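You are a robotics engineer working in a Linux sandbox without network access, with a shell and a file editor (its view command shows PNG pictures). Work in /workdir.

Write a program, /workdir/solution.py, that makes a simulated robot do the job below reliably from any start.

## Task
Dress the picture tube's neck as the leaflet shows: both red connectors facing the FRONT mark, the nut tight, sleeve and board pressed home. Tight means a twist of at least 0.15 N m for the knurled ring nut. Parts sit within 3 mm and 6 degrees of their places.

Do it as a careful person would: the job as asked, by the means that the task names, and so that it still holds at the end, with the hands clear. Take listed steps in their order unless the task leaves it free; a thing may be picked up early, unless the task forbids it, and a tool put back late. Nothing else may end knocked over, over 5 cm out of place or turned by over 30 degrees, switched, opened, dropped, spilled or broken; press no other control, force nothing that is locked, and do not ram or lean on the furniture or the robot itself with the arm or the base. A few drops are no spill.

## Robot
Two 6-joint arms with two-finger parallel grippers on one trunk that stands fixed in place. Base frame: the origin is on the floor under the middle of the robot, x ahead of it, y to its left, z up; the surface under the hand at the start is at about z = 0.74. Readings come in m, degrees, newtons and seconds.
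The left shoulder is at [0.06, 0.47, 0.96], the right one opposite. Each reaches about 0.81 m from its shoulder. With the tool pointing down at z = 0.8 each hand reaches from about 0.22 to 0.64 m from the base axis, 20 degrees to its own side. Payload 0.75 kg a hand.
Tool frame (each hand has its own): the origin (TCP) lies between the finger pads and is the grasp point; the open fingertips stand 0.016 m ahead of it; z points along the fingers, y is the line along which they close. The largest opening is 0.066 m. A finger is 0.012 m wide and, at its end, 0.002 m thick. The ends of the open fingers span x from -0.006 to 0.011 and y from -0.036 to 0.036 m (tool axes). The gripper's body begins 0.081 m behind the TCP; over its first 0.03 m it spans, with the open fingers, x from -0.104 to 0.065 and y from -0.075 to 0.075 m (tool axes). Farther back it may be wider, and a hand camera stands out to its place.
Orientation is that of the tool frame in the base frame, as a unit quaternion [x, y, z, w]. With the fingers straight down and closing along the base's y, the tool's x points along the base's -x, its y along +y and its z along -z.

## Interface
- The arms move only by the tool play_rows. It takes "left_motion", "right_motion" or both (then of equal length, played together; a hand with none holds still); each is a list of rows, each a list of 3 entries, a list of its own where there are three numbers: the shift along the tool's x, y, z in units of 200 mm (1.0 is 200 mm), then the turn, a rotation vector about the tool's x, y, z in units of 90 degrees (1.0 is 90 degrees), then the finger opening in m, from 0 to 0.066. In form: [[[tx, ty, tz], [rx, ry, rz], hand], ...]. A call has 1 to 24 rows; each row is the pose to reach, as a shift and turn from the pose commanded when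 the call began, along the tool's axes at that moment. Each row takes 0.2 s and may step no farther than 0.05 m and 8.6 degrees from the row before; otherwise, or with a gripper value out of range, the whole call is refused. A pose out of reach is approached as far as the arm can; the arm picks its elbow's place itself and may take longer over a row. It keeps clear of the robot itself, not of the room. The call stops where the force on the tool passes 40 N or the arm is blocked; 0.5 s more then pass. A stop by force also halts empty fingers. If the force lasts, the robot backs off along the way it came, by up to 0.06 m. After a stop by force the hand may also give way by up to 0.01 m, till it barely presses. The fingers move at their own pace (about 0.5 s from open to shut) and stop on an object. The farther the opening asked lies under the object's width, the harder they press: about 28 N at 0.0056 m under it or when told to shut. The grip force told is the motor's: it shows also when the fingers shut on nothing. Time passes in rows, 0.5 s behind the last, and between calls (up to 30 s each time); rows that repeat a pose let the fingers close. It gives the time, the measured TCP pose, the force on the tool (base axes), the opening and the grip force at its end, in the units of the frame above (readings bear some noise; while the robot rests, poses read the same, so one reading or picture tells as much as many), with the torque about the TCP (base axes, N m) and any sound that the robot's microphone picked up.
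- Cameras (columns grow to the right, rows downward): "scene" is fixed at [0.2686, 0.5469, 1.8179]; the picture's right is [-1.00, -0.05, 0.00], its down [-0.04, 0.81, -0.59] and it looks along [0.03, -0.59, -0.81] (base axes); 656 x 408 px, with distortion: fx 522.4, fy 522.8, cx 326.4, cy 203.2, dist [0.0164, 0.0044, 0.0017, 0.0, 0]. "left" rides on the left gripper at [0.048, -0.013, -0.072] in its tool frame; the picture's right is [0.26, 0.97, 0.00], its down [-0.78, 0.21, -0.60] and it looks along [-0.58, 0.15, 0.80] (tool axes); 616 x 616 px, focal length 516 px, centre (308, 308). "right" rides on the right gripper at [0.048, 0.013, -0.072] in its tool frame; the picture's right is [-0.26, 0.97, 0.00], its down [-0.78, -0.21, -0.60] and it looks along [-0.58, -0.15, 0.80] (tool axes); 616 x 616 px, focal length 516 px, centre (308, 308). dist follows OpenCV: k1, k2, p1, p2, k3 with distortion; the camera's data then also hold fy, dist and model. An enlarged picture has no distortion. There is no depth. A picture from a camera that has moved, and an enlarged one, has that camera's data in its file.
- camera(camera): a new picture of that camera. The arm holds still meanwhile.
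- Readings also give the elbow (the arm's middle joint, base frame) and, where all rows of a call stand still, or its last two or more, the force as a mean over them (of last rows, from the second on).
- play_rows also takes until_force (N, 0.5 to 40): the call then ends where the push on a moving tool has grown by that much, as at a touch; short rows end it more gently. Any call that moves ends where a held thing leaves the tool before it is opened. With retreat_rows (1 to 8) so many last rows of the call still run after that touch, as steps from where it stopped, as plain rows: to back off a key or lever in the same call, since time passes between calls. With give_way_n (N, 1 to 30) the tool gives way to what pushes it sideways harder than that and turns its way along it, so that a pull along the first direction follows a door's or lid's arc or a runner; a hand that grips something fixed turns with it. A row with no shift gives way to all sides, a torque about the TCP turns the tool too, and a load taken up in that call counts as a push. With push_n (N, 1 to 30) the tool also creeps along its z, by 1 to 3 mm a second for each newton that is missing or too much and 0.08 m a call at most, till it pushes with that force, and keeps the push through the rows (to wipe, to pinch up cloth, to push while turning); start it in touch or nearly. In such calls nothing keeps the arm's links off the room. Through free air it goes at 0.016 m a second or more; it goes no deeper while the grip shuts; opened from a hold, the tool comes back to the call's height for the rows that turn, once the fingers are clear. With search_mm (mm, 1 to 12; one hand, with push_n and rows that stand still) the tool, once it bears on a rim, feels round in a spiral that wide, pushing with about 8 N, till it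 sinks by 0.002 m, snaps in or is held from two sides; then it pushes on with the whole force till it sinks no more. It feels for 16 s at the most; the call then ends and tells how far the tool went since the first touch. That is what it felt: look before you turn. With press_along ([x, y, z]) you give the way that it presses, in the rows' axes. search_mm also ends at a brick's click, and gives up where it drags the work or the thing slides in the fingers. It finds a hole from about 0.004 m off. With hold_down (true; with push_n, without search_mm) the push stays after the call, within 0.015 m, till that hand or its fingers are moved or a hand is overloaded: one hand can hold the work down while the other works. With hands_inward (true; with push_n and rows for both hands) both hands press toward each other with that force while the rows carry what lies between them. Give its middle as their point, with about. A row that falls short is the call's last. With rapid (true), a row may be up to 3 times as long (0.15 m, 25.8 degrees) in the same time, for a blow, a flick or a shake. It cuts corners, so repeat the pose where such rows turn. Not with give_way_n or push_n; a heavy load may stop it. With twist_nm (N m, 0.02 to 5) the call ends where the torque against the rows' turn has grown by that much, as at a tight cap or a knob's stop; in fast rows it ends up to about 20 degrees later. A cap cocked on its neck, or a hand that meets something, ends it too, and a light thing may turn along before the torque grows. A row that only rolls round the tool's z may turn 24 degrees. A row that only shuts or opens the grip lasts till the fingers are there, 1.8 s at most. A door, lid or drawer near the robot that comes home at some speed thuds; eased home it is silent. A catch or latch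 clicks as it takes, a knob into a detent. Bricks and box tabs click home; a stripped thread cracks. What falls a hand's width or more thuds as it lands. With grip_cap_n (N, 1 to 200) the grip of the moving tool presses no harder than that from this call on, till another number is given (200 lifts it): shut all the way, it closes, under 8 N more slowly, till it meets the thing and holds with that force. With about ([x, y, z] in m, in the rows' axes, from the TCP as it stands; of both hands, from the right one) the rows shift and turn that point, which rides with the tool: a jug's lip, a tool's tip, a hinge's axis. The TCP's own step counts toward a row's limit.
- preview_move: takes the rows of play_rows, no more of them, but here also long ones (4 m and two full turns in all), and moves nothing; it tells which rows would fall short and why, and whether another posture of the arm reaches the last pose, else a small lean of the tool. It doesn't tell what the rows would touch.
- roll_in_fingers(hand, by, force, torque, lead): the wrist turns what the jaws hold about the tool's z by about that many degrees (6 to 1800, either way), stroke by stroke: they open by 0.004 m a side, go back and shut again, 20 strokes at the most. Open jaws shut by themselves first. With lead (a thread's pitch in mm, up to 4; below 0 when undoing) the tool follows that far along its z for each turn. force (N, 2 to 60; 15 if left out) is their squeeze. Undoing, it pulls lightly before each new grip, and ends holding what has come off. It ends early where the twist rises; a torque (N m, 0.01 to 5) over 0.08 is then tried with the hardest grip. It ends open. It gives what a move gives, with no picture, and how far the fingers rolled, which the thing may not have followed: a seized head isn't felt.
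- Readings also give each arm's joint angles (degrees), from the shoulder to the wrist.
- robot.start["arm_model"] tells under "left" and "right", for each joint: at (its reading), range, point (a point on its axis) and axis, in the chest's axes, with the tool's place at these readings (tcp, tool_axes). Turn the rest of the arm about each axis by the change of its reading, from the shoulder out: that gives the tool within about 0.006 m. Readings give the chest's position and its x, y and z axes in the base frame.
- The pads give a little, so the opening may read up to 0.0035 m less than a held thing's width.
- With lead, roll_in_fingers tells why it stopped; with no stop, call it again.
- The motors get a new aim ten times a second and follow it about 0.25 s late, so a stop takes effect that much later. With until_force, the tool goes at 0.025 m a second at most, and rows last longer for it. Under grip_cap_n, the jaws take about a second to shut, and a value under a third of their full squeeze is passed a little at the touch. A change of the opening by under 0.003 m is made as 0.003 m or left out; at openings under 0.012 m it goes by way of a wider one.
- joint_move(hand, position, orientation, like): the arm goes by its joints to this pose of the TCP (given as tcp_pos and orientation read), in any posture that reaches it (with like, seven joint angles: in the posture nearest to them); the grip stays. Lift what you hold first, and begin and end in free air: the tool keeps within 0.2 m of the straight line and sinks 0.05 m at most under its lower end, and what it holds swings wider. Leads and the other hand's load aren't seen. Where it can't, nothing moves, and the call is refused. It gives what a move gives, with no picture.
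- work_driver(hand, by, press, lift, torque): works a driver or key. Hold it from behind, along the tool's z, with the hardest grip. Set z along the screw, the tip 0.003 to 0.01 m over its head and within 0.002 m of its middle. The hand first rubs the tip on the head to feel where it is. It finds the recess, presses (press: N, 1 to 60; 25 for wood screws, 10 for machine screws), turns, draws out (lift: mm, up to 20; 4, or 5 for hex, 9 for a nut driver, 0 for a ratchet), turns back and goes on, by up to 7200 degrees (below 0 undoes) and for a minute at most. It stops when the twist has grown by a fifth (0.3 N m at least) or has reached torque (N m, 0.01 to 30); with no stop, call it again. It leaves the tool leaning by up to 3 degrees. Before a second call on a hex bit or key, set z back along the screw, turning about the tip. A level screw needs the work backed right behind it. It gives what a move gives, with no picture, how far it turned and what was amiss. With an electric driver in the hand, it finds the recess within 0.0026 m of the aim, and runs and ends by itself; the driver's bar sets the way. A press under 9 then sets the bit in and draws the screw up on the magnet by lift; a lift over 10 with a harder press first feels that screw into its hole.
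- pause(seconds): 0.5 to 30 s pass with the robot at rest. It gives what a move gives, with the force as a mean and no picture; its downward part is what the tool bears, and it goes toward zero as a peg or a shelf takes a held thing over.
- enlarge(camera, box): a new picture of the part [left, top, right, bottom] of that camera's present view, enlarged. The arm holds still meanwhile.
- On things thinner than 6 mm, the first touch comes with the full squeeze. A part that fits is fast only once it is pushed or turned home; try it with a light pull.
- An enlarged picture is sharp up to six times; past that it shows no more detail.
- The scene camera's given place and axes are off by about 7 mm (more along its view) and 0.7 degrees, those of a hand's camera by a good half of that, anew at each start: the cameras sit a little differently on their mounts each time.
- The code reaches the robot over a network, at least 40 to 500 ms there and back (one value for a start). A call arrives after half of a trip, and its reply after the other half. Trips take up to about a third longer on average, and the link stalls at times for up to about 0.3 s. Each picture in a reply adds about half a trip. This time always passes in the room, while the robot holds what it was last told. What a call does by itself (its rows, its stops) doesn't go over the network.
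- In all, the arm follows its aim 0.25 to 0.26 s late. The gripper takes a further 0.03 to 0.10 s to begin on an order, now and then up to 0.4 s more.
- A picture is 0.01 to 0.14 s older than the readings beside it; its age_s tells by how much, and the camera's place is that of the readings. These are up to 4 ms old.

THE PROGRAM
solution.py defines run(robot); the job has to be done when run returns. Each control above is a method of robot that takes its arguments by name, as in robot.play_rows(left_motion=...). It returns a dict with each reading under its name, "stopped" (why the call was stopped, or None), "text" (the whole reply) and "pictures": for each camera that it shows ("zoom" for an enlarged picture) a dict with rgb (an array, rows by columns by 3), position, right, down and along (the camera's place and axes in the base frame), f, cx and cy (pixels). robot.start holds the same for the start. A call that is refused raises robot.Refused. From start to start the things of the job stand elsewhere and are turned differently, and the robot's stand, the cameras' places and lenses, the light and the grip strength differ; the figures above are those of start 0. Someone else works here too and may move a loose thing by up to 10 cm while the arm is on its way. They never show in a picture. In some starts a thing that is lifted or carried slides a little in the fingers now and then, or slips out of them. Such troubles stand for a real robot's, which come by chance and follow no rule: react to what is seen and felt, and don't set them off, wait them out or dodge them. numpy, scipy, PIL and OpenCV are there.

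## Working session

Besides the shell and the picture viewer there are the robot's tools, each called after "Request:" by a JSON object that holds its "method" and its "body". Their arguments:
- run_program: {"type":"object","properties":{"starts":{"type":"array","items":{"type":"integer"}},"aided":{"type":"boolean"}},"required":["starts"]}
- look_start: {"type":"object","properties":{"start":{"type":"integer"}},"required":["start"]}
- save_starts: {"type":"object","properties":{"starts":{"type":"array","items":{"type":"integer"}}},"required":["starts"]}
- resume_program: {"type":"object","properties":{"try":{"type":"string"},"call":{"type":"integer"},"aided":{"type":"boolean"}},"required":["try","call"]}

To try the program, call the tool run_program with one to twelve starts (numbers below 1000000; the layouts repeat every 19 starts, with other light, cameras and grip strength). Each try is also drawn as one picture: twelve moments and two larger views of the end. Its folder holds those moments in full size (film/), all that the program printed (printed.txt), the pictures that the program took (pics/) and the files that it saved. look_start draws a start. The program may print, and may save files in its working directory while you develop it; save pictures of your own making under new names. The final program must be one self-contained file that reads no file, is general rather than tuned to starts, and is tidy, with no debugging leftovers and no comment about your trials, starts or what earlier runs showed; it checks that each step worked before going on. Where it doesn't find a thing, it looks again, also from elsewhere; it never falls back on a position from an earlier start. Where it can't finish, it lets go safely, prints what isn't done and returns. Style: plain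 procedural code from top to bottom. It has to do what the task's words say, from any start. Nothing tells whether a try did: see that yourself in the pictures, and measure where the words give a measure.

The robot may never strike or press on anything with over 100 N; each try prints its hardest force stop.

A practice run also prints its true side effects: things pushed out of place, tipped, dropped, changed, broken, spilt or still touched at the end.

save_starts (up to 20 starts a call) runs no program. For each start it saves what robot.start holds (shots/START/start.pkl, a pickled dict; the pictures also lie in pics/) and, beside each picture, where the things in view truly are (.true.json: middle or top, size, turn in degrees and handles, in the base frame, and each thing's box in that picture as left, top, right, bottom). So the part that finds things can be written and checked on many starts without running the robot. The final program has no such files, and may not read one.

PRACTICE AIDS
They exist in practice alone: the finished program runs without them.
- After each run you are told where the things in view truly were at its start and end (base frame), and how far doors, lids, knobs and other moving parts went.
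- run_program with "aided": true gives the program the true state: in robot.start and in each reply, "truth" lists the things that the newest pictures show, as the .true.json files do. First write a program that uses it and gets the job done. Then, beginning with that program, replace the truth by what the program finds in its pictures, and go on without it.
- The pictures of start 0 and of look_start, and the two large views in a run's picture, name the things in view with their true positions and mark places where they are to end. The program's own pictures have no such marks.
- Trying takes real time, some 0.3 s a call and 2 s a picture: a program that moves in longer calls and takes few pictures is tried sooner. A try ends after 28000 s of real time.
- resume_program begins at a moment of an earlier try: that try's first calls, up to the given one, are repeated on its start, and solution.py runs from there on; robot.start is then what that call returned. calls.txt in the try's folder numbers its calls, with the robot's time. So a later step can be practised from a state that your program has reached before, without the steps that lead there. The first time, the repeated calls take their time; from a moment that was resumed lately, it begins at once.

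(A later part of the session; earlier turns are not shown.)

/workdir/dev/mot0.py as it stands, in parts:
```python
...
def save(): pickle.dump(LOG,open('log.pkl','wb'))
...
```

View /workdir/runs/061_start121/film.png

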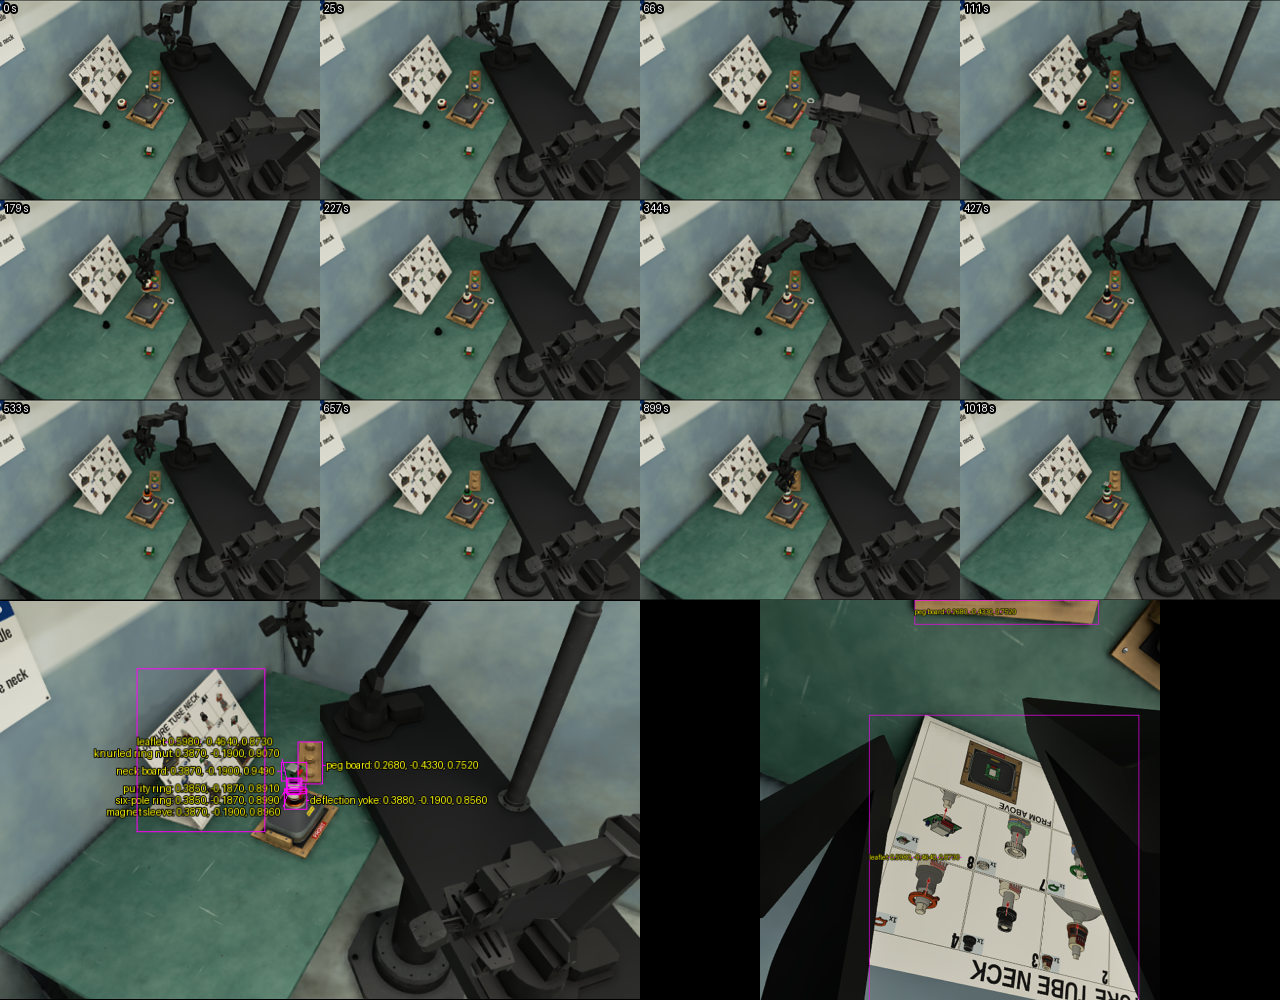

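```bash
cd /workdir; ls runs/061_start121 runs/061_start121/film; ls runs/061_start121/pics | tail -30; grep -n -i -B3 -A3 'left the tool\|stopp' runs/061_start116/calls.txt | head -30; head -5 runs/061_start116/calls.txt; cmp solution.py dev/clean_v8.py && echo same
```

```text
runs/061_start121:
calls.txt
film
film.png
pics
printed.txt
solution.py

runs/061_start121/film:
00_0s.png
01_25s.png
02_66s.png
03_111s.png
04_179s.png
05_227s.png
06_344s.png
07_427s.png
08_533s.png
09_657s.png
10_899s.png
11_1018s.png
432_zoom.json
432_zoom.png
435_zoom.json
435_zoom.png
438_zoom.json
438_zoom.png
441_zoom.json
441_zoom.png
444_zoom.json
444_zoom.png
459_zoom.json
459_zoom.png
465_zoom.json
465_zoom.png
620_zoom.json
620_zoom.png
629_zoom.json
629_zoom.png
633_zoom.json
633_zoom.png
639_zoom.json
639_zoom.png
642_zoom.json
642_zoom.png
645_zoom.json
645_zoom.png
655_zoom.json
655_zoom.png
670_zoom.json
670_zoom.png
1 2.3 s play_rows
2 4.1 s play_rows
3 6.3 s play_rows
4 6.5 s camera
5 9.9 s play_rows
same
```

View /workdir/runs/061_start116/film.png

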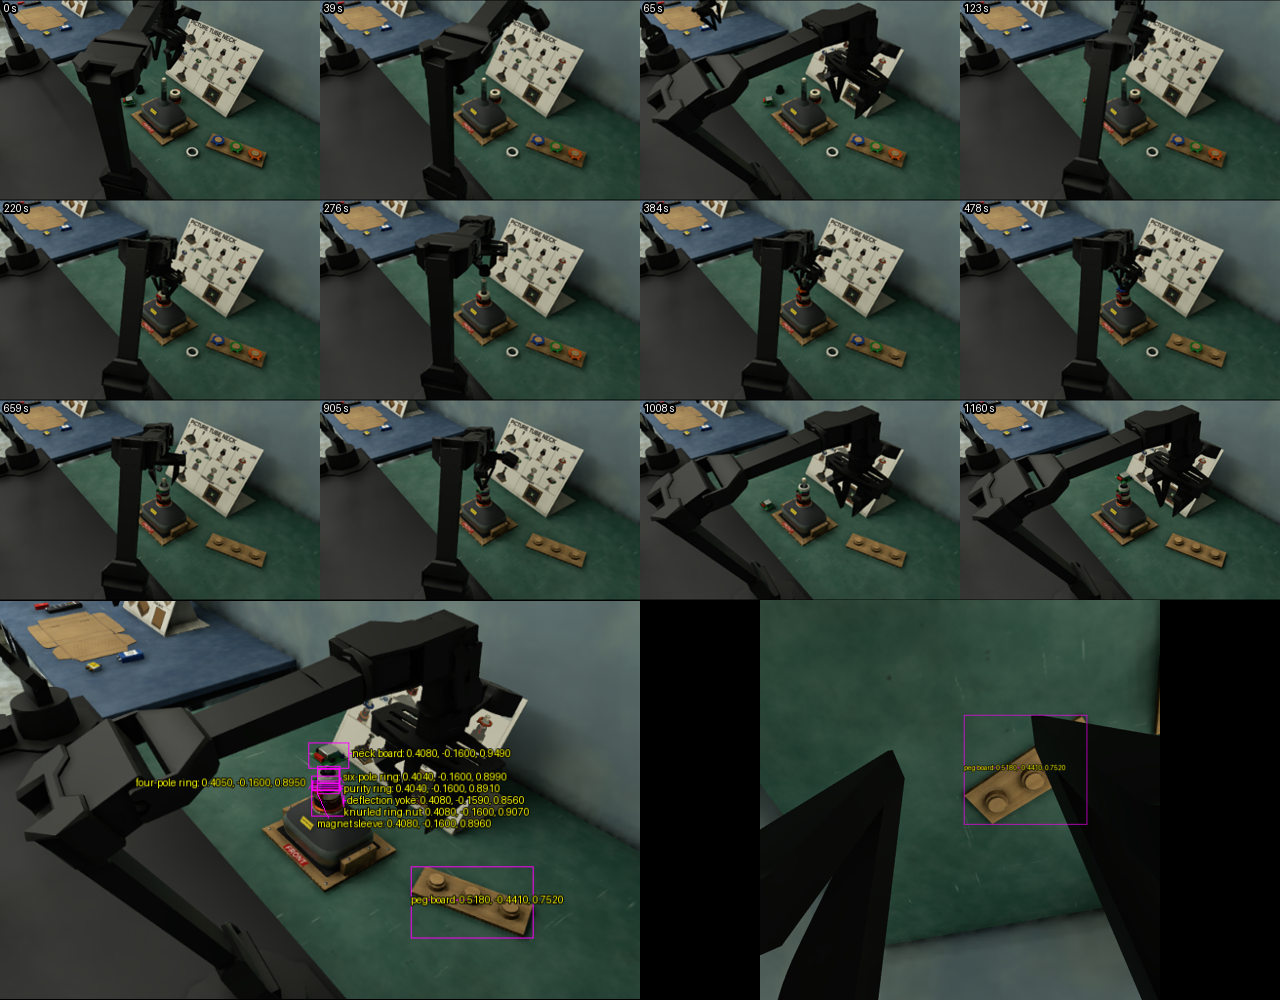

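```bash
cd /workdir; python3 - <<'EOF'
from PIL import Image, ImageDraw
import glob,os
def sheet(fs,out,cols,s):
    W=Image.new('RGB',(cols*s,((len(fs)+cols-1)//cols)*s))
    for i,f in enumerate(fs):
        im=Image.open(f).convert('RGB').resize((s,s)); ImageDraw.Draw(im).text((3,3),os.path.basename(f),fill=(255,255,0)); W.paste(im,((i%cols)*s,(i//cols)*s))
    W.save(out)
z=sorted(glob.glob('runs/061_start121/pics/*_zoom.png')); print(len(z))
sheet([f for f in z if 340<=int(os.path.basename(f).split('_')[0])<=620],'pics/a.png',6,300)
z=sorted(glob.glob('runs/061_start116/pics/*.png')); print([os.path.basename(f)[:-4] for f in z])
EOF
grep -n camera runs/061_start116/calls.txt | awk '{print $1,$2}' | tr '\n' ';'
```

```text
69
['000_left', '000_right', '000_scene', '005_right', '007_right', '010_right', '012_right', '015_right', '017_right', '020_right', '022_right', '025_right', '027_right', '030_right', '034_left', '036_left', '039_left', '041_left', '044_left', '046_left', '049_left', '051_left', '054_left', '056_left', '059_left', '063_right', '064_zoom', '066_right', '067_zoom', '070_right', '071_zoom', '073_right', '074_zoom', '077_right', '078_zoom', '080_right', '081_zoom', '084_right', '085_zoom', '091_zoom', '093_zoom', '097_zoom', '100_zoom', '105_zoom', '123_zoom', '125_zoom', '136_zoom', '147_zoom', '151_zoom', '158_zoom', '161_zoom', '165_zoom', '183_zoom', '185_zoom', '202_zoom', '210_zoom', '212_zoom', '216_zoom', '219_zoom', '222_zoom', '245_zoom', '249_zoom', '257_zoom', '259_zoom', '262_zoom', '265_zoom', '269_zoom', '282_zoom', '285_zoom', '302_zoom', '309_zoom', '316_zoom', '320_zoom', '323_zoom', '326_zoom', '329_zoom', '343_zoom', '345_zoom', '361_zoom', '367_zoom', '375_zoom', '378_zoom', '382_zoom', '385_zoom', '388_zoom', '404_zoom', '410_zoom',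 '581_zoom', '589_zoom', '591_zoom', '597_zoom', '600_zoom', '610_right', '612_right', '614_right', '616_right', '618_right', '620_right', '622_right', '624_right', '626_right', '628_right', '630_right', '634_left', '636_left', '638_left', '640_left', '642_left', '644_left', '646_left', '648_left', '650_left', '652_left', '654_left', '658_zoom', '661_zoom', '663_zoom', '665_zoom', '669_zoom', '672_zoom', '675_zoom', '678_zoom', '682_zoom', '694_zoom', '707_zoom']
4:4 6.5;6:6 10.2;8:8 12.4;10:10 15.2;12:12 18.6;14:14 21.4;16:16 25.8;18:18 29.2;20:20 32.0;22:22 35.0;24:24 39.3;27:27 45.6;29:29 49.4;31:31 51.6;33:33 54.4;35:35 57.8;37:37 60.6;39:39 65.0;41:41 68.5;43:43 71.3;45:45 74.3;47:47 78.5;50:50 98.8;53:53 102.7;56:56 106.7;59:59 110.7;62:62 114.6;65:65 119.2;68:68 123.0;561:561 971.7;563:563 975.3;565:565 977.5;567:567 980.3;569:569 983.7;571:571 986.5;573:573 990.9;575:575 994.3;577:577 997.1;579:579 1000.1;581:581 1004.3;584:584 1010.7;586:586 1014.3;588:588 1016.5;590:590 1019.2;592:592 1022.6;594:594 1025.4;596:596 1029.9;598:598 1033.2;600:600 1036.0;602:602 1039.0;604:604 1043.2;
```

View /workdir/pics/a.png

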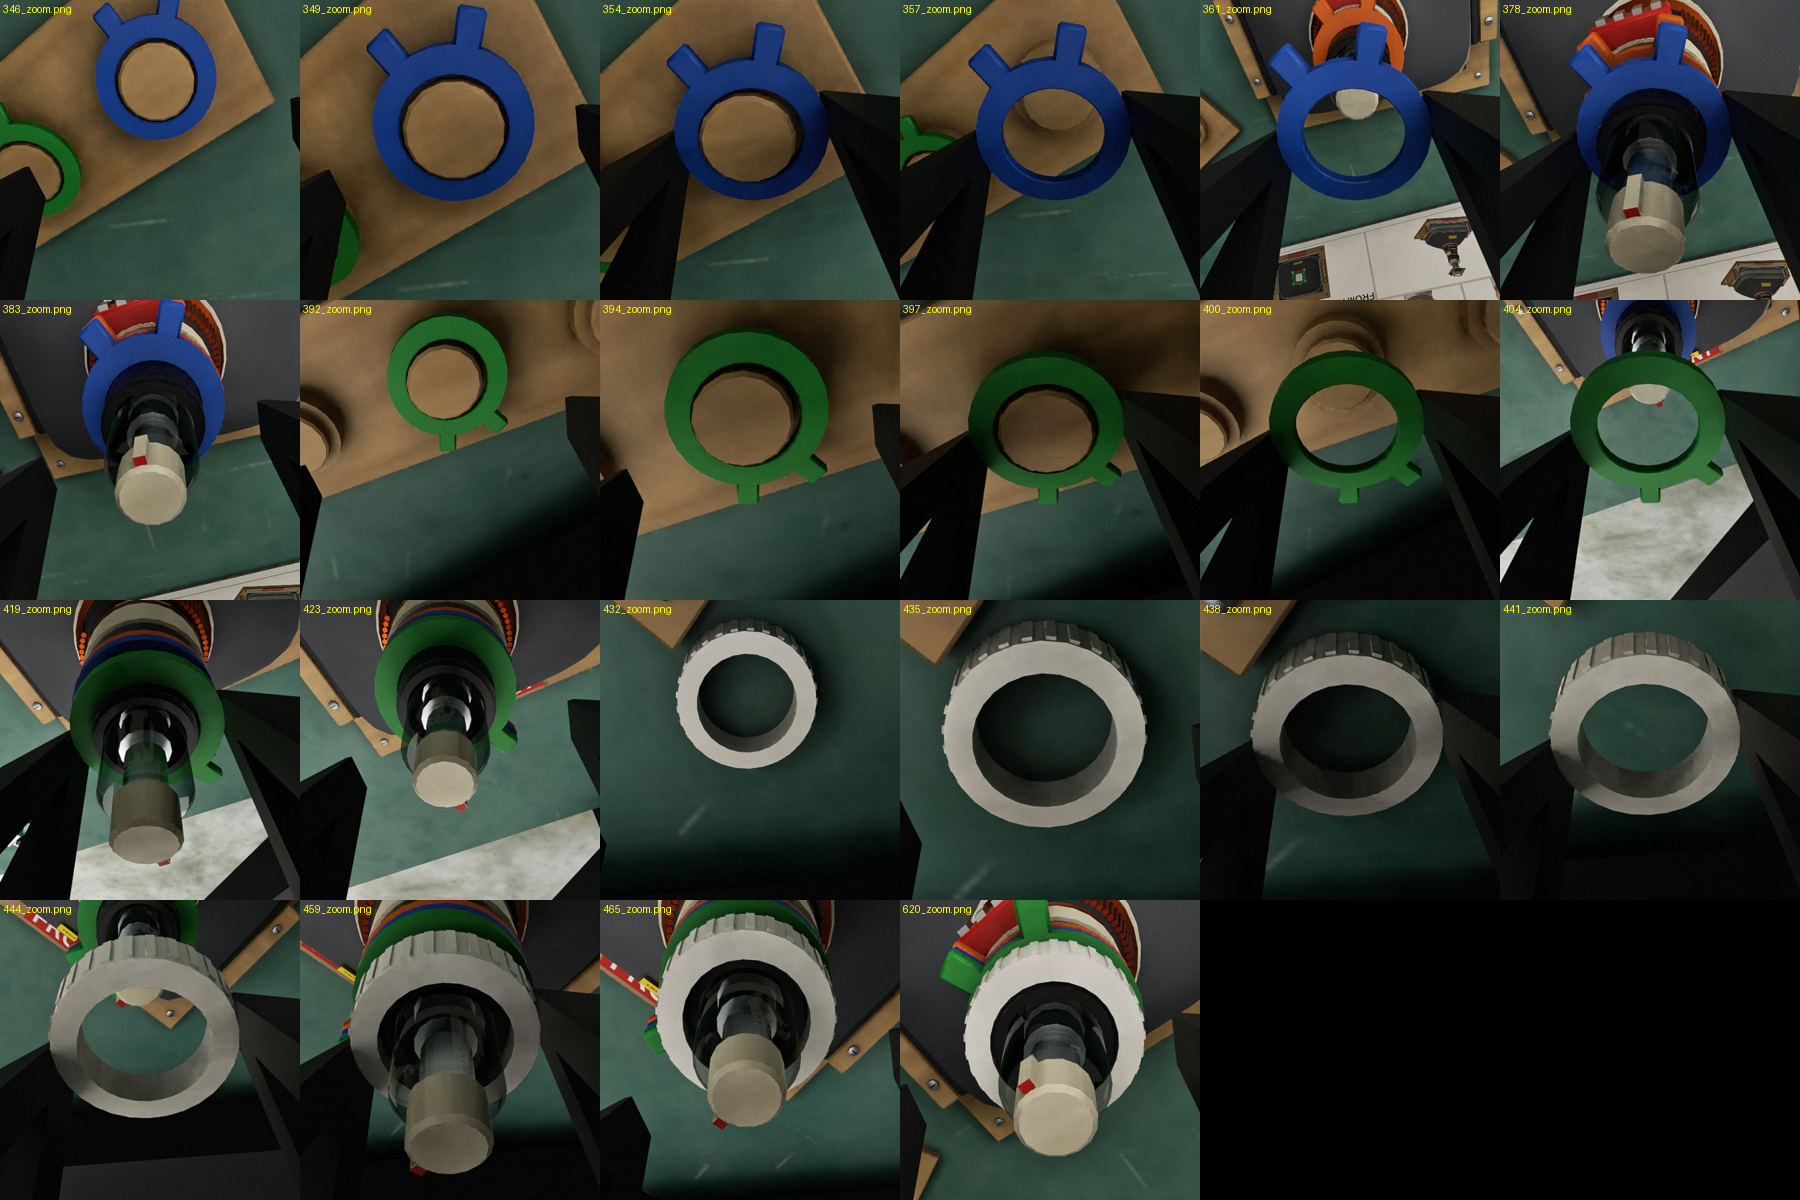

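Request:
{"method": "run_program", "body": {"starts": [125,126,127,128,129,130,131,1000,2001,3002,4003,5004], "aided": false}}

```text
start 125: the program ran to its end; ended at 1799 s after 969 calls; force stops 0; side effects: none; picture: runs/062_start125/film.png
truly, at the start (base frame, m): deflection yoke middle [0.505, 0.081, 0.763], turned 83.0 degrees; purity ring middle [0.551, -0.428, 0.76], turned -69.0 degrees; four-pole ring middle [0.538, -0.294, 0.76], turned -104.0 degrees; six-pole ring middle [0.544, -0.361, 0.76], turned -79.0 degrees; magnet sleeve middle [0.545, 0.245, 0.756], turned -61.0 degrees; knurled ring nut middle [0.523, -0.206, 0.745], turned 29.0 degrees; neck board middle [0.366, 0.072, 0.754], turned -131.0 degrees
truly, at the end (base frame, m): deflection yoke middle [0.509, -0.06, 0.856], turned -91.0 degrees; purity ring middle [0.505, -0.06, 0.891], turned -90.0 degrees; four-pole ring middle [0.505, -0.06, 0.895], turned -89.0 degrees; six-pole ring middle [0.505, -0.06, 0.899], turned -89.0 degrees; magnet sleeve middle [0.508, -0.06, 0.896], turned 125.0 degrees; knurled ring nut middle [0.508, -0.06, 0.907], turned -35.0 degrees; neck board middle [0.508, -0.06, 0.949], turned -89.0 degrees
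Looking again: the yoke is not where it was.
Looking again: the right arm was stopped: stopped in row 10 (right hand): the held thing left the tool; the commanded pose is now the measured one.
The neck is dressed.

start 126: the program ran to its end; ended at 1062 s after 645 calls; force stops 0; side effects: none; picture: runs/062_start126/film.png
truly, at the start (base frame, m): deflection yoke middle [0.501, -0.043, 0.763], turned 48.0 degrees; purity ring middle [0.475, -0.324, 0.76], turned -87.0 degrees; four-pole ring middle [0.502, -0.193, 0.76], turned -122.0 degrees; six-pole ring middle [0.489, -0.259, 0.76], turned -97.0 degrees; magnet sleeve middle [0.364, 0.238, 0.756], turned -32.0 degrees; knurled ring nut middle [0.351, -0.147, 0.745], turned 146.0 degrees; neck board middle [0.25, 0.109, 0.754], turned 179.0 degrees
truly, at the end (base frame, m): deflection yoke middle [0.358, -0.009, 0.856], turned -91.0 degrees; purity ring middle [0.355, -0.01, 0.891], turned -90.0 degrees; four-pole ring middle [0.355, -0.01, 0.895], turned -91.0 degrees; six-pole ring middle [0.355, -0.01, 0.899], turned -90.0 degrees; magnet sleeve middle [0.358, -0.01, 0.896], turned 9.0 degrees; knurled ring nut middle [0.358, -0.01, 0.907], turned 130.0 degrees; neck board middle [0.358, -0.01, 0.949], turned -91.0 degrees
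The neck is dressed.

start 127: the program ran to its end; ended at 1168 s after 705 calls; force stops 1, the hardest at 42 N; side effects: none; picture: runs/062_start127/film.png
truly, at the start (base frame, m): deflection yoke middle [0.415, 0.09, 0.763], turned 56.0 degrees; purity ring middle [0.429, -0.404, 0.76], turned -86.0 degrees; four-pole ring middle [0.454, -0.272, 0.76], turned -121.0 degrees; six-pole ring middle [0.442, -0.338, 0.76], turned -96.0 degrees; magnet sleeve middle [0.256, 0.155, 0.756], turned -112.0 degrees; knurled ring nut middle [0.322, -0.274, 0.745], turned 107.0 degrees; neck board middle [0.252, 0.075, 0.754], turned -93.0 degrees
truly, at the end (base frame, m): deflection yoke middle [0.359, -0.109, 0.856], turned -90.0 degrees; purity ring middle [0.355, -0.11, 0.891], turned -90.0 degrees; four-pole ring middle [0.355, -0.11, 0.895], turned -90.0 degrees; six-pole ring middle [0.355, -0.11, 0.899], turned -90.0 degrees; magnet sleeve middle [0.358, -0.11, 0.896], turned -43.0 degrees; knurled ring nut middle [0.358, -0.11, 0.907], turned 89.0 degrees; neck board middle [0.358, -0.11, 0.949], turned -90.0 degrees; peg board middle [0.447, -0.339, 0.752], turned -100.0 degrees
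The neck is dressed.

start 128: the program ran to its end; ended at 1095 s after 717 calls; force stops 0; side effects: none; picture: runs/062_start128/film.png
truly, at the start (base frame, m): deflection yoke middle [0.536, -0.193, 0.763], turned 84.0 degrees; purity ring middle [0.502, -0.419, 0.76], turned -66.0 degrees; four-pole ring middle [0.481, -0.287, 0.76], turned -101.0 degrees; six-pole ring middle [0.492, -0.354, 0.76], turned -76.0 degrees; magnet sleeve middle [0.523, 0.198, 0.756], turned 30.0 degrees; knurled ring nut middle [0.267, -0.242, 0.745], turned -120.0 degrees; neck board middle [0.3, 0.175, 0.754], turned -125.0 degrees
truly, at the end (base frame, m): deflection yoke middle [0.408, -0.059, 0.856], turned -89.0 degrees; purity ring middle [0.405, -0.06, 0.891], turned -90.0 degrees; four-pole ring middle [0.404, -0.06, 0.895], turned -89.0 degrees; six-pole ring middle [0.405, -0.06, 0.899], turned -88.0 degrees; magnet sleeve middle [0.408, -0.06, 0.896], turned 47.0 degrees; knurled ring nut middle [0.408, -0.06, 0.907], turned 5.0 degrees; neck board middle [0.408, -0.06, 0.949], turned -89.0 degrees; peg board middle [0.495, -0.353, 0.752], turned -81.0 degrees
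The neck is dressed.

start 129: the program ran to its end; ended at 1011 s after 638 calls; force stops 0; side effects: none; picture: runs/062_start129/film.png
truly, at the start (base frame, m): deflection yoke middle [0.317, 0.271, 0.763], turned 91.0 degrees; purity ring middle [0.438, -0.444, 0.76], turned -61.0 degrees; four-pole ring middle [0.405, -0.314, 0.76], turned -96.0 degrees; six-pole ring middle [0.421, -0.379, 0.76], turned -71.0 degrees; magnet sleeve middle [0.37, 0.103, 0.756], turned 8.0 degrees; knurled ring nut middle [0.244, -0.316, 0.745], turned 44.0 degrees; neck board middle [0.298, 0.025, 0.754], turned -84.0 degrees
truly, at the end (base frame, m): deflection yoke middle [0.359, -0.111, 0.856], turned -89.0 degrees; purity ring middle [0.355, -0.11, 0.891], turned -89.0 degrees; four-pole ring middle [0.354, -0.11, 0.895], turned -89.0 degrees; six-pole ring middle [0.354, -0.11, 0.899], turned -90.0 degrees; knurled ring nut middle [0.358, -0.11, 0.907], turned 57.0 degrees; neck board middle [0.358, -0.11, 0.949], turned -90.0 degrees; peg board middle [0.425, -0.378, 0.752], turned -75.0 degrees
Looking again: the right arm was stopped: stopped in row 8 (right hand): the held thing left the tool; the commanded pose is now the measured one.
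The neck is dressed.

start 130: the program ran to its end; ended at 1006 s after 659 calls; force stops 0; side effects: none; picture: runs/062_start130/film.png
truly, at the start (base frame, m): deflection yoke middle [0.44, 0.05, 0.763], turned -158.0 degrees; purity ring middle [0.391, -0.406, 0.76], turned -78.0 degrees; four-pole ring middle [0.397, -0.272, 0.76], turned -113.0 degrees; six-pole ring middle [0.394, -0.34, 0.76], turned -88.0 degrees; magnet sleeve middle [0.399, 0.132, 0.756], turned -97.0 degrees; knurled ring nut middle [0.235, -0.318, 0.745], turned -86.0 degrees; neck board middle [0.299, 0.143, 0.754], turned -129.0 degrees; peg board middle [0.397, -0.34, 0.752], turned -93.0 degrees
truly, at the end (base frame, m): deflection yoke middle [0.359, -0.11, 0.856], turned -89.0 degrees; purity ring middle [0.354, -0.11, 0.891], turned -90.0 degrees; four-pole ring middle [0.354, -0.109, 0.895], turned -93.0 degrees; six-pole ring middle [0.354, -0.11, 0.899], turned -83.0 degrees; magnet sleeve middle [0.358, -0.11, 0.896], turned -62.0 degrees; knurled ring nut middle [0.358, -0.11, 0.907], turned -100.0 degrees; neck board middle [0.358, -0.11, 0.949], turned -89.0 degrees; peg board middle [0.398, -0.339, 0.752], turned -93.0 degrees
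The neck is dressed.

start 131: the program ran to its end; ended at 1073 s after 623 calls; force stops 0; side effects: none; picture: runs/062_start131/film.png
truly, at the start (base frame, m): deflection yoke middle [0.502, -0.156, 0.763], turned -23.0 degrees; purity ring middle [0.414, -0.393, 0.76], turned -110.0 degrees; four-pole ring middle [0.491, -0.283, 0.76], turned -145.0 degrees; six-pole ring middle [0.452, -0.338, 0.76], turned -120.0 degrees; magnet sleeve middle [0.416, 0.013, 0.756], turned -111.0 degrees; knurled ring nut middle [0.3, -0.328, 0.745], turned -165.0 degrees; neck board middle [0.267, -0.035, 0.754], turned -96.0 degrees
truly, at the end (base frame, m): deflection yoke middle [0.359, -0.16, 0.856], turned -89.0 degrees; purity ring middle [0.355, -0.16, 0.891], turned -89.0 degrees; four-pole ring middle [0.355, -0.16, 0.895], turned -89.0 degrees; six-pole ring middle [0.354, -0.16, 0.899], turned -90.0 degrees; magnet sleeve middle [0.358, -0.16, 0.896], turned -111.0 degrees; knurled ring nut middle [0.358, -0.16, 0.907], turned 179.0 degrees; neck board middle [0.358, -0.16, 0.949], turned -90.0 degrees; peg board middle [0.456, -0.34, 0.752], turned -125.0 degrees
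Looking again: the nut is not where it was.
The neck is dressed.

start 1000: the program ran to its end; ended at 1171 s after 711 calls; force stops 0; side effects: none; picture: runs/062_start1000/film.png
truly, at the start (base frame, m): deflection yoke middle [0.501, -0.043, 0.763], turned 48.0 degrees; purity ring middle [0.476, -0.324, 0.76], turned -86.0 degrees; four-pole ring middle [0.502, -0.193, 0.76], turned -121.0 degrees; six-pole ring middle [0.489, -0.259, 0.76], turned -96.0 degrees; magnet sleeve middle [0.364, 0.239, 0.756], turned -32.0 degrees; knurled ring nut middle [0.351, -0.146, 0.745], turned 146.0 degrees; neck board middle [0.249, 0.109, 0.754], turned 179.0 degrees
truly, at the end (base frame, m): deflection yoke middle [0.358, -0.009, 0.856], turned -90.0 degrees; purity ring middle [0.355, -0.01, 0.891], turned -91.0 degrees; four-pole ring middle [0.355, -0.01, 0.895], turned -91.0 degrees; six-pole ring middle [0.354, -0.01, 0.899], turned -90.0 degrees; magnet sleeve middle [0.358, -0.01, 0.896], turned -13.0 degrees; knurled ring nut middle [0.358, -0.01, 0.907], turned -137.0 degrees; neck board middle [0.358, -0.01, 0.949], turned -90.0 degrees
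Looking again: the nut is not where it was.
The neck is dressed.

start 2001: the program ran to its end; ended at 1611 s after 824 calls; force stops 0; side effects: none; picture: runs/062_start2001/film.png
truly, at the start (base frame, m): deflection yoke middle [0.624, 0.373, 0.763], turned 158.0 degrees; purity ring middle [0.569, -0.315, 0.76], turned -73.0 degrees; four-pole ring middle [0.564, -0.181, 0.76], turned -108.0 degrees; six-pole ring middle [0.566, -0.248, 0.76], turned -83.0 degrees; magnet sleeve middle [0.539, 0.119, 0.756], turned -86.0 degrees; knurled ring nut middle [0.437, -0.211, 0.745], turned -77.0 degrees; neck board middle [0.382, 0.114, 0.754], turned -132.0 degrees
truly, at the end (base frame, m): deflection yoke middle [0.459, -0.011, 0.856], turned -89.0 degrees; six-pole ring middle [0.455, -0.01, 0.899], turned -89.0 degrees; magnet sleeve middle [0.458, -0.01, 0.896], turned -36.0 degrees; knurled ring nut middle [0.458, -0.01, 0.907], turned -121.0 degrees; neck board middle [0.458, -0.01, 0.949], turned -90.0 degrees
Looking again: the yoke is not where it was.
Looking again: the yoke is not in the fingers.
The neck is dressed.

start 3002: the program ran to its end; ended at 935 s after 610 calls; force stops 0; side effects: none; picture: runs/062_start3002/film.png
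truly, at the start (base frame, m): deflection yoke middle [0.312, 0.154, 0.763], turned -116.0 degrees; purity ring middle [0.368, -0.575, 0.76], turned -85.0 degrees; four-pole ring middle [0.39, -0.443, 0.76], turned -120.0 degrees; six-pole ring middle [0.379, -0.51, 0.76], turned -95.0 degrees; magnet sleeve middle [0.344, 0.028, 0.756], turned -104.0 degrees; knurled ring nut middle [0.333, -0.36, 0.745], turned 159.0 degrees; neck board middle [0.298, -0.062, 0.754], turned -143.0 degrees
truly, at the end (base frame, m): deflection yoke middle [0.359, -0.21, 0.856], turned -91.0 degrees; purity ring middle [0.355, -0.21, 0.891], turned -90.0 degrees; four-pole ring middle [0.354, -0.21, 0.895], turned -90.0 degrees; six-pole ring middle [0.354, -0.211, 0.899], turned -90.0 degrees; magnet sleeve middle [0.358, -0.21, 0.896], turned -103.0 degrees; knurled ring nut middle [0.358, -0.21, 0.907], turned 141.0 degrees; neck board middle [0.358, -0.21, 0.949], turned -90.0 degrees; peg board middle [0.382, -0.51, 0.752], turned -100.0 degrees
Looking again: the board is not where it was.
The neck is dressed.

start 4003: the program ran to its end; ended at 1035 s after 634 calls; force stops 0; side effects: none; picture: runs/062_start4003/film.png
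truly, at the start (base frame, m): deflection yoke middle [0.415, 0.09, 0.763], turned 56.0 degrees; purity ring middle [0.429, -0.404, 0.76], turned -86.0 degrees; four-pole ring middle [0.454, -0.272, 0.76], turned -121.0 degrees; six-pole ring middle [0.442, -0.339, 0.76], turned -96.0 degrees; magnet sleeve middle [0.256, 0.155, 0.756], turned -112.0 degrees; knurled ring nut middle [0.322, -0.274, 0.745], turned 107.0 degrees; neck board middle [0.252, 0.075, 0.754], turned -93.0 degrees
truly, at the end (base frame, m): deflection yoke middle [0.358, -0.11, 0.856], turned -90.0 degrees; purity ring middle [0.355, -0.11, 0.891], turned -90.0 degrees; four-pole ring middle [0.355, -0.11, 0.895], turned -90.0 degrees; six-pole ring middle [0.355, -0.11, 0.899], turned -89.0 degrees; magnet sleeve middle [0.358, -0.11, 0.896], turned -42.0 degrees; knurled ring nut middle [0.358, -0.11, 0.907], turned 92.0 degrees; neck board middle [0.358, -0.11, 0.949], turned -89.0 degrees; peg board middle [0.446, -0.338, 0.752], turned -101.0 degrees
Looking again: the nut is not where it was.
The neck is dressed.

start 5004: the program ran to its end; ended at 1048 s after 580 calls; force stops 0; side effects: none; picture: runs/062_start5004/film.png
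truly, at the start (base frame, m): deflection yoke middle [0.525, -0.271, 0.763], turned -120.0 degrees; purity ring middle [0.243, -0.494, 0.76], turned -94.0 degrees; four-pole ring middle [0.287, -0.367, 0.76], turned -129.0 degrees; six-pole ring middle [0.265, -0.431, 0.76], turned -104.0 degrees; magnet sleeve middle [0.641, -0.153, 0.756], turned -154.0 degrees; knurled ring nut middle [0.232, -0.221, 0.745], turned 100.0 degrees; neck board middle [0.46, 0.088, 0.754], turned 155.0 degrees; peg board middle [0.268, -0.432, 0.752], turned -109.0 degrees
truly, at the end (base frame, m): deflection yoke middle [0.388, -0.19, 0.856], turned -134.0 degrees; purity ring middle [0.385, -0.187, 0.891], turned -135.0 degrees; four-pole ring middle [0.385, -0.187, 0.895], turned -135.0 degrees; six-pole ring middle [0.386, -0.187, 0.899], turned -135.0 degrees; magnet sleeve middle [0.387, -0.19, 0.896], turned -114.0 degrees; knurled ring nut middle [0.387, -0.19, 0.907], turned 73.0 degrees; neck board middle [0.387, -0.19, 0.949], turned -136.0 degrees; peg board middle [0.268, -0.431, 0.752], turned -109.0 degrees; leaflet middle [0.598, -0.464, 0.873], turned -129.0 degrees
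The neck is dressed.
```

```bash
cd /workdir; cat > dev/zs.py <<'EOF'
import sys,glob,os
from PIL import Image, ImageDraw
def num(f): return int(os.path.basename(f).split('_')[0])
z=sorted(glob.glob('/workdir/runs/%s/pics/*_zoom.png'%sys.argv[1]),key=num); a,b=int(sys.argv[2]),int(sys.argv[3]); fs=z[a:b or None]; cols=int(sys.argv[5]) if len(sys.argv)>5 else 6; s=1800//cols
W=Image.new('RGB',(cols*s,((len(fs)+cols-1)//cols)*s))
for i,f in enumerate(fs):
    im=Image.open(f).convert('RGB').resize((s,s)); ImageDraw.Draw(im).text((3,3),os.path.basename(f),fill=(255,255,0)); W.paste(im,((i%cols)*s,(i//cols)*s))
W.save('/workdir/pics/'+sys.argv[4])
EOF
python3 dev/zs.py 062_start130 -32 -8 a.png; python3 dev/zs.py 062_start2001 -32 -8 b.png; grep -v play_rows runs/062_start127/calls.txt | tail -50 | tr '\n' ';'; grep -i 'stop' runs/062_start127/calls.txt
```

```text
220 405.8 s enlarge;223 409.0 s enlarge;226 416.3 s enlarge;240 434.2 s enlarge;242 439.3 s enlarge;256 457.3 s enlarge;258 462.5 s enlarge;277 486.2 s enlarge;279 491.8 s enlarge;296 513.6 s enlarge;298 518.7 s enlarge;313 537.4 s enlarge;315 542.4 s enlarge;332 563.5 s enlarge;334 568.7 s enlarge;347 585.5 s enlarge;349 590.8 s enlarge;363 608.4 s enlarge;365 613.4 s enlarge;384 637.2 s enlarge;391 646.3 s enlarge;398 663.9 s enlarge;401 669.8 s enlarge;406 677.7 s enlarge;409 680.9 s enlarge;412 687.6 s enlarge;428 708.0 s enlarge;433 714.9 s enlarge;440 733.4 s enlarge;442 738.0 s enlarge;446 744.6 s enlarge;449 747.8 s enlarge;452 755.0 s enlarge;465 771.5 s enlarge;471 779.5 s enlarge;478 797.4 s enlarge;480 801.0 s enlarge;483 805.4 s enlarge;486 808.4 s enlarge;489 814.2 s enlarge;503 831.2 s enlarge;509 838.2 s enlarge;656 1084.9 s enlarge;664 1106.9 s enlarge;667 1111.8 s enlarge;670 1116.6 s enlarge;673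 1119.7 s enlarge;676 1126.4 s enlarge;686 1137.8 s enlarge;699 1153.4 s enlarge;
```

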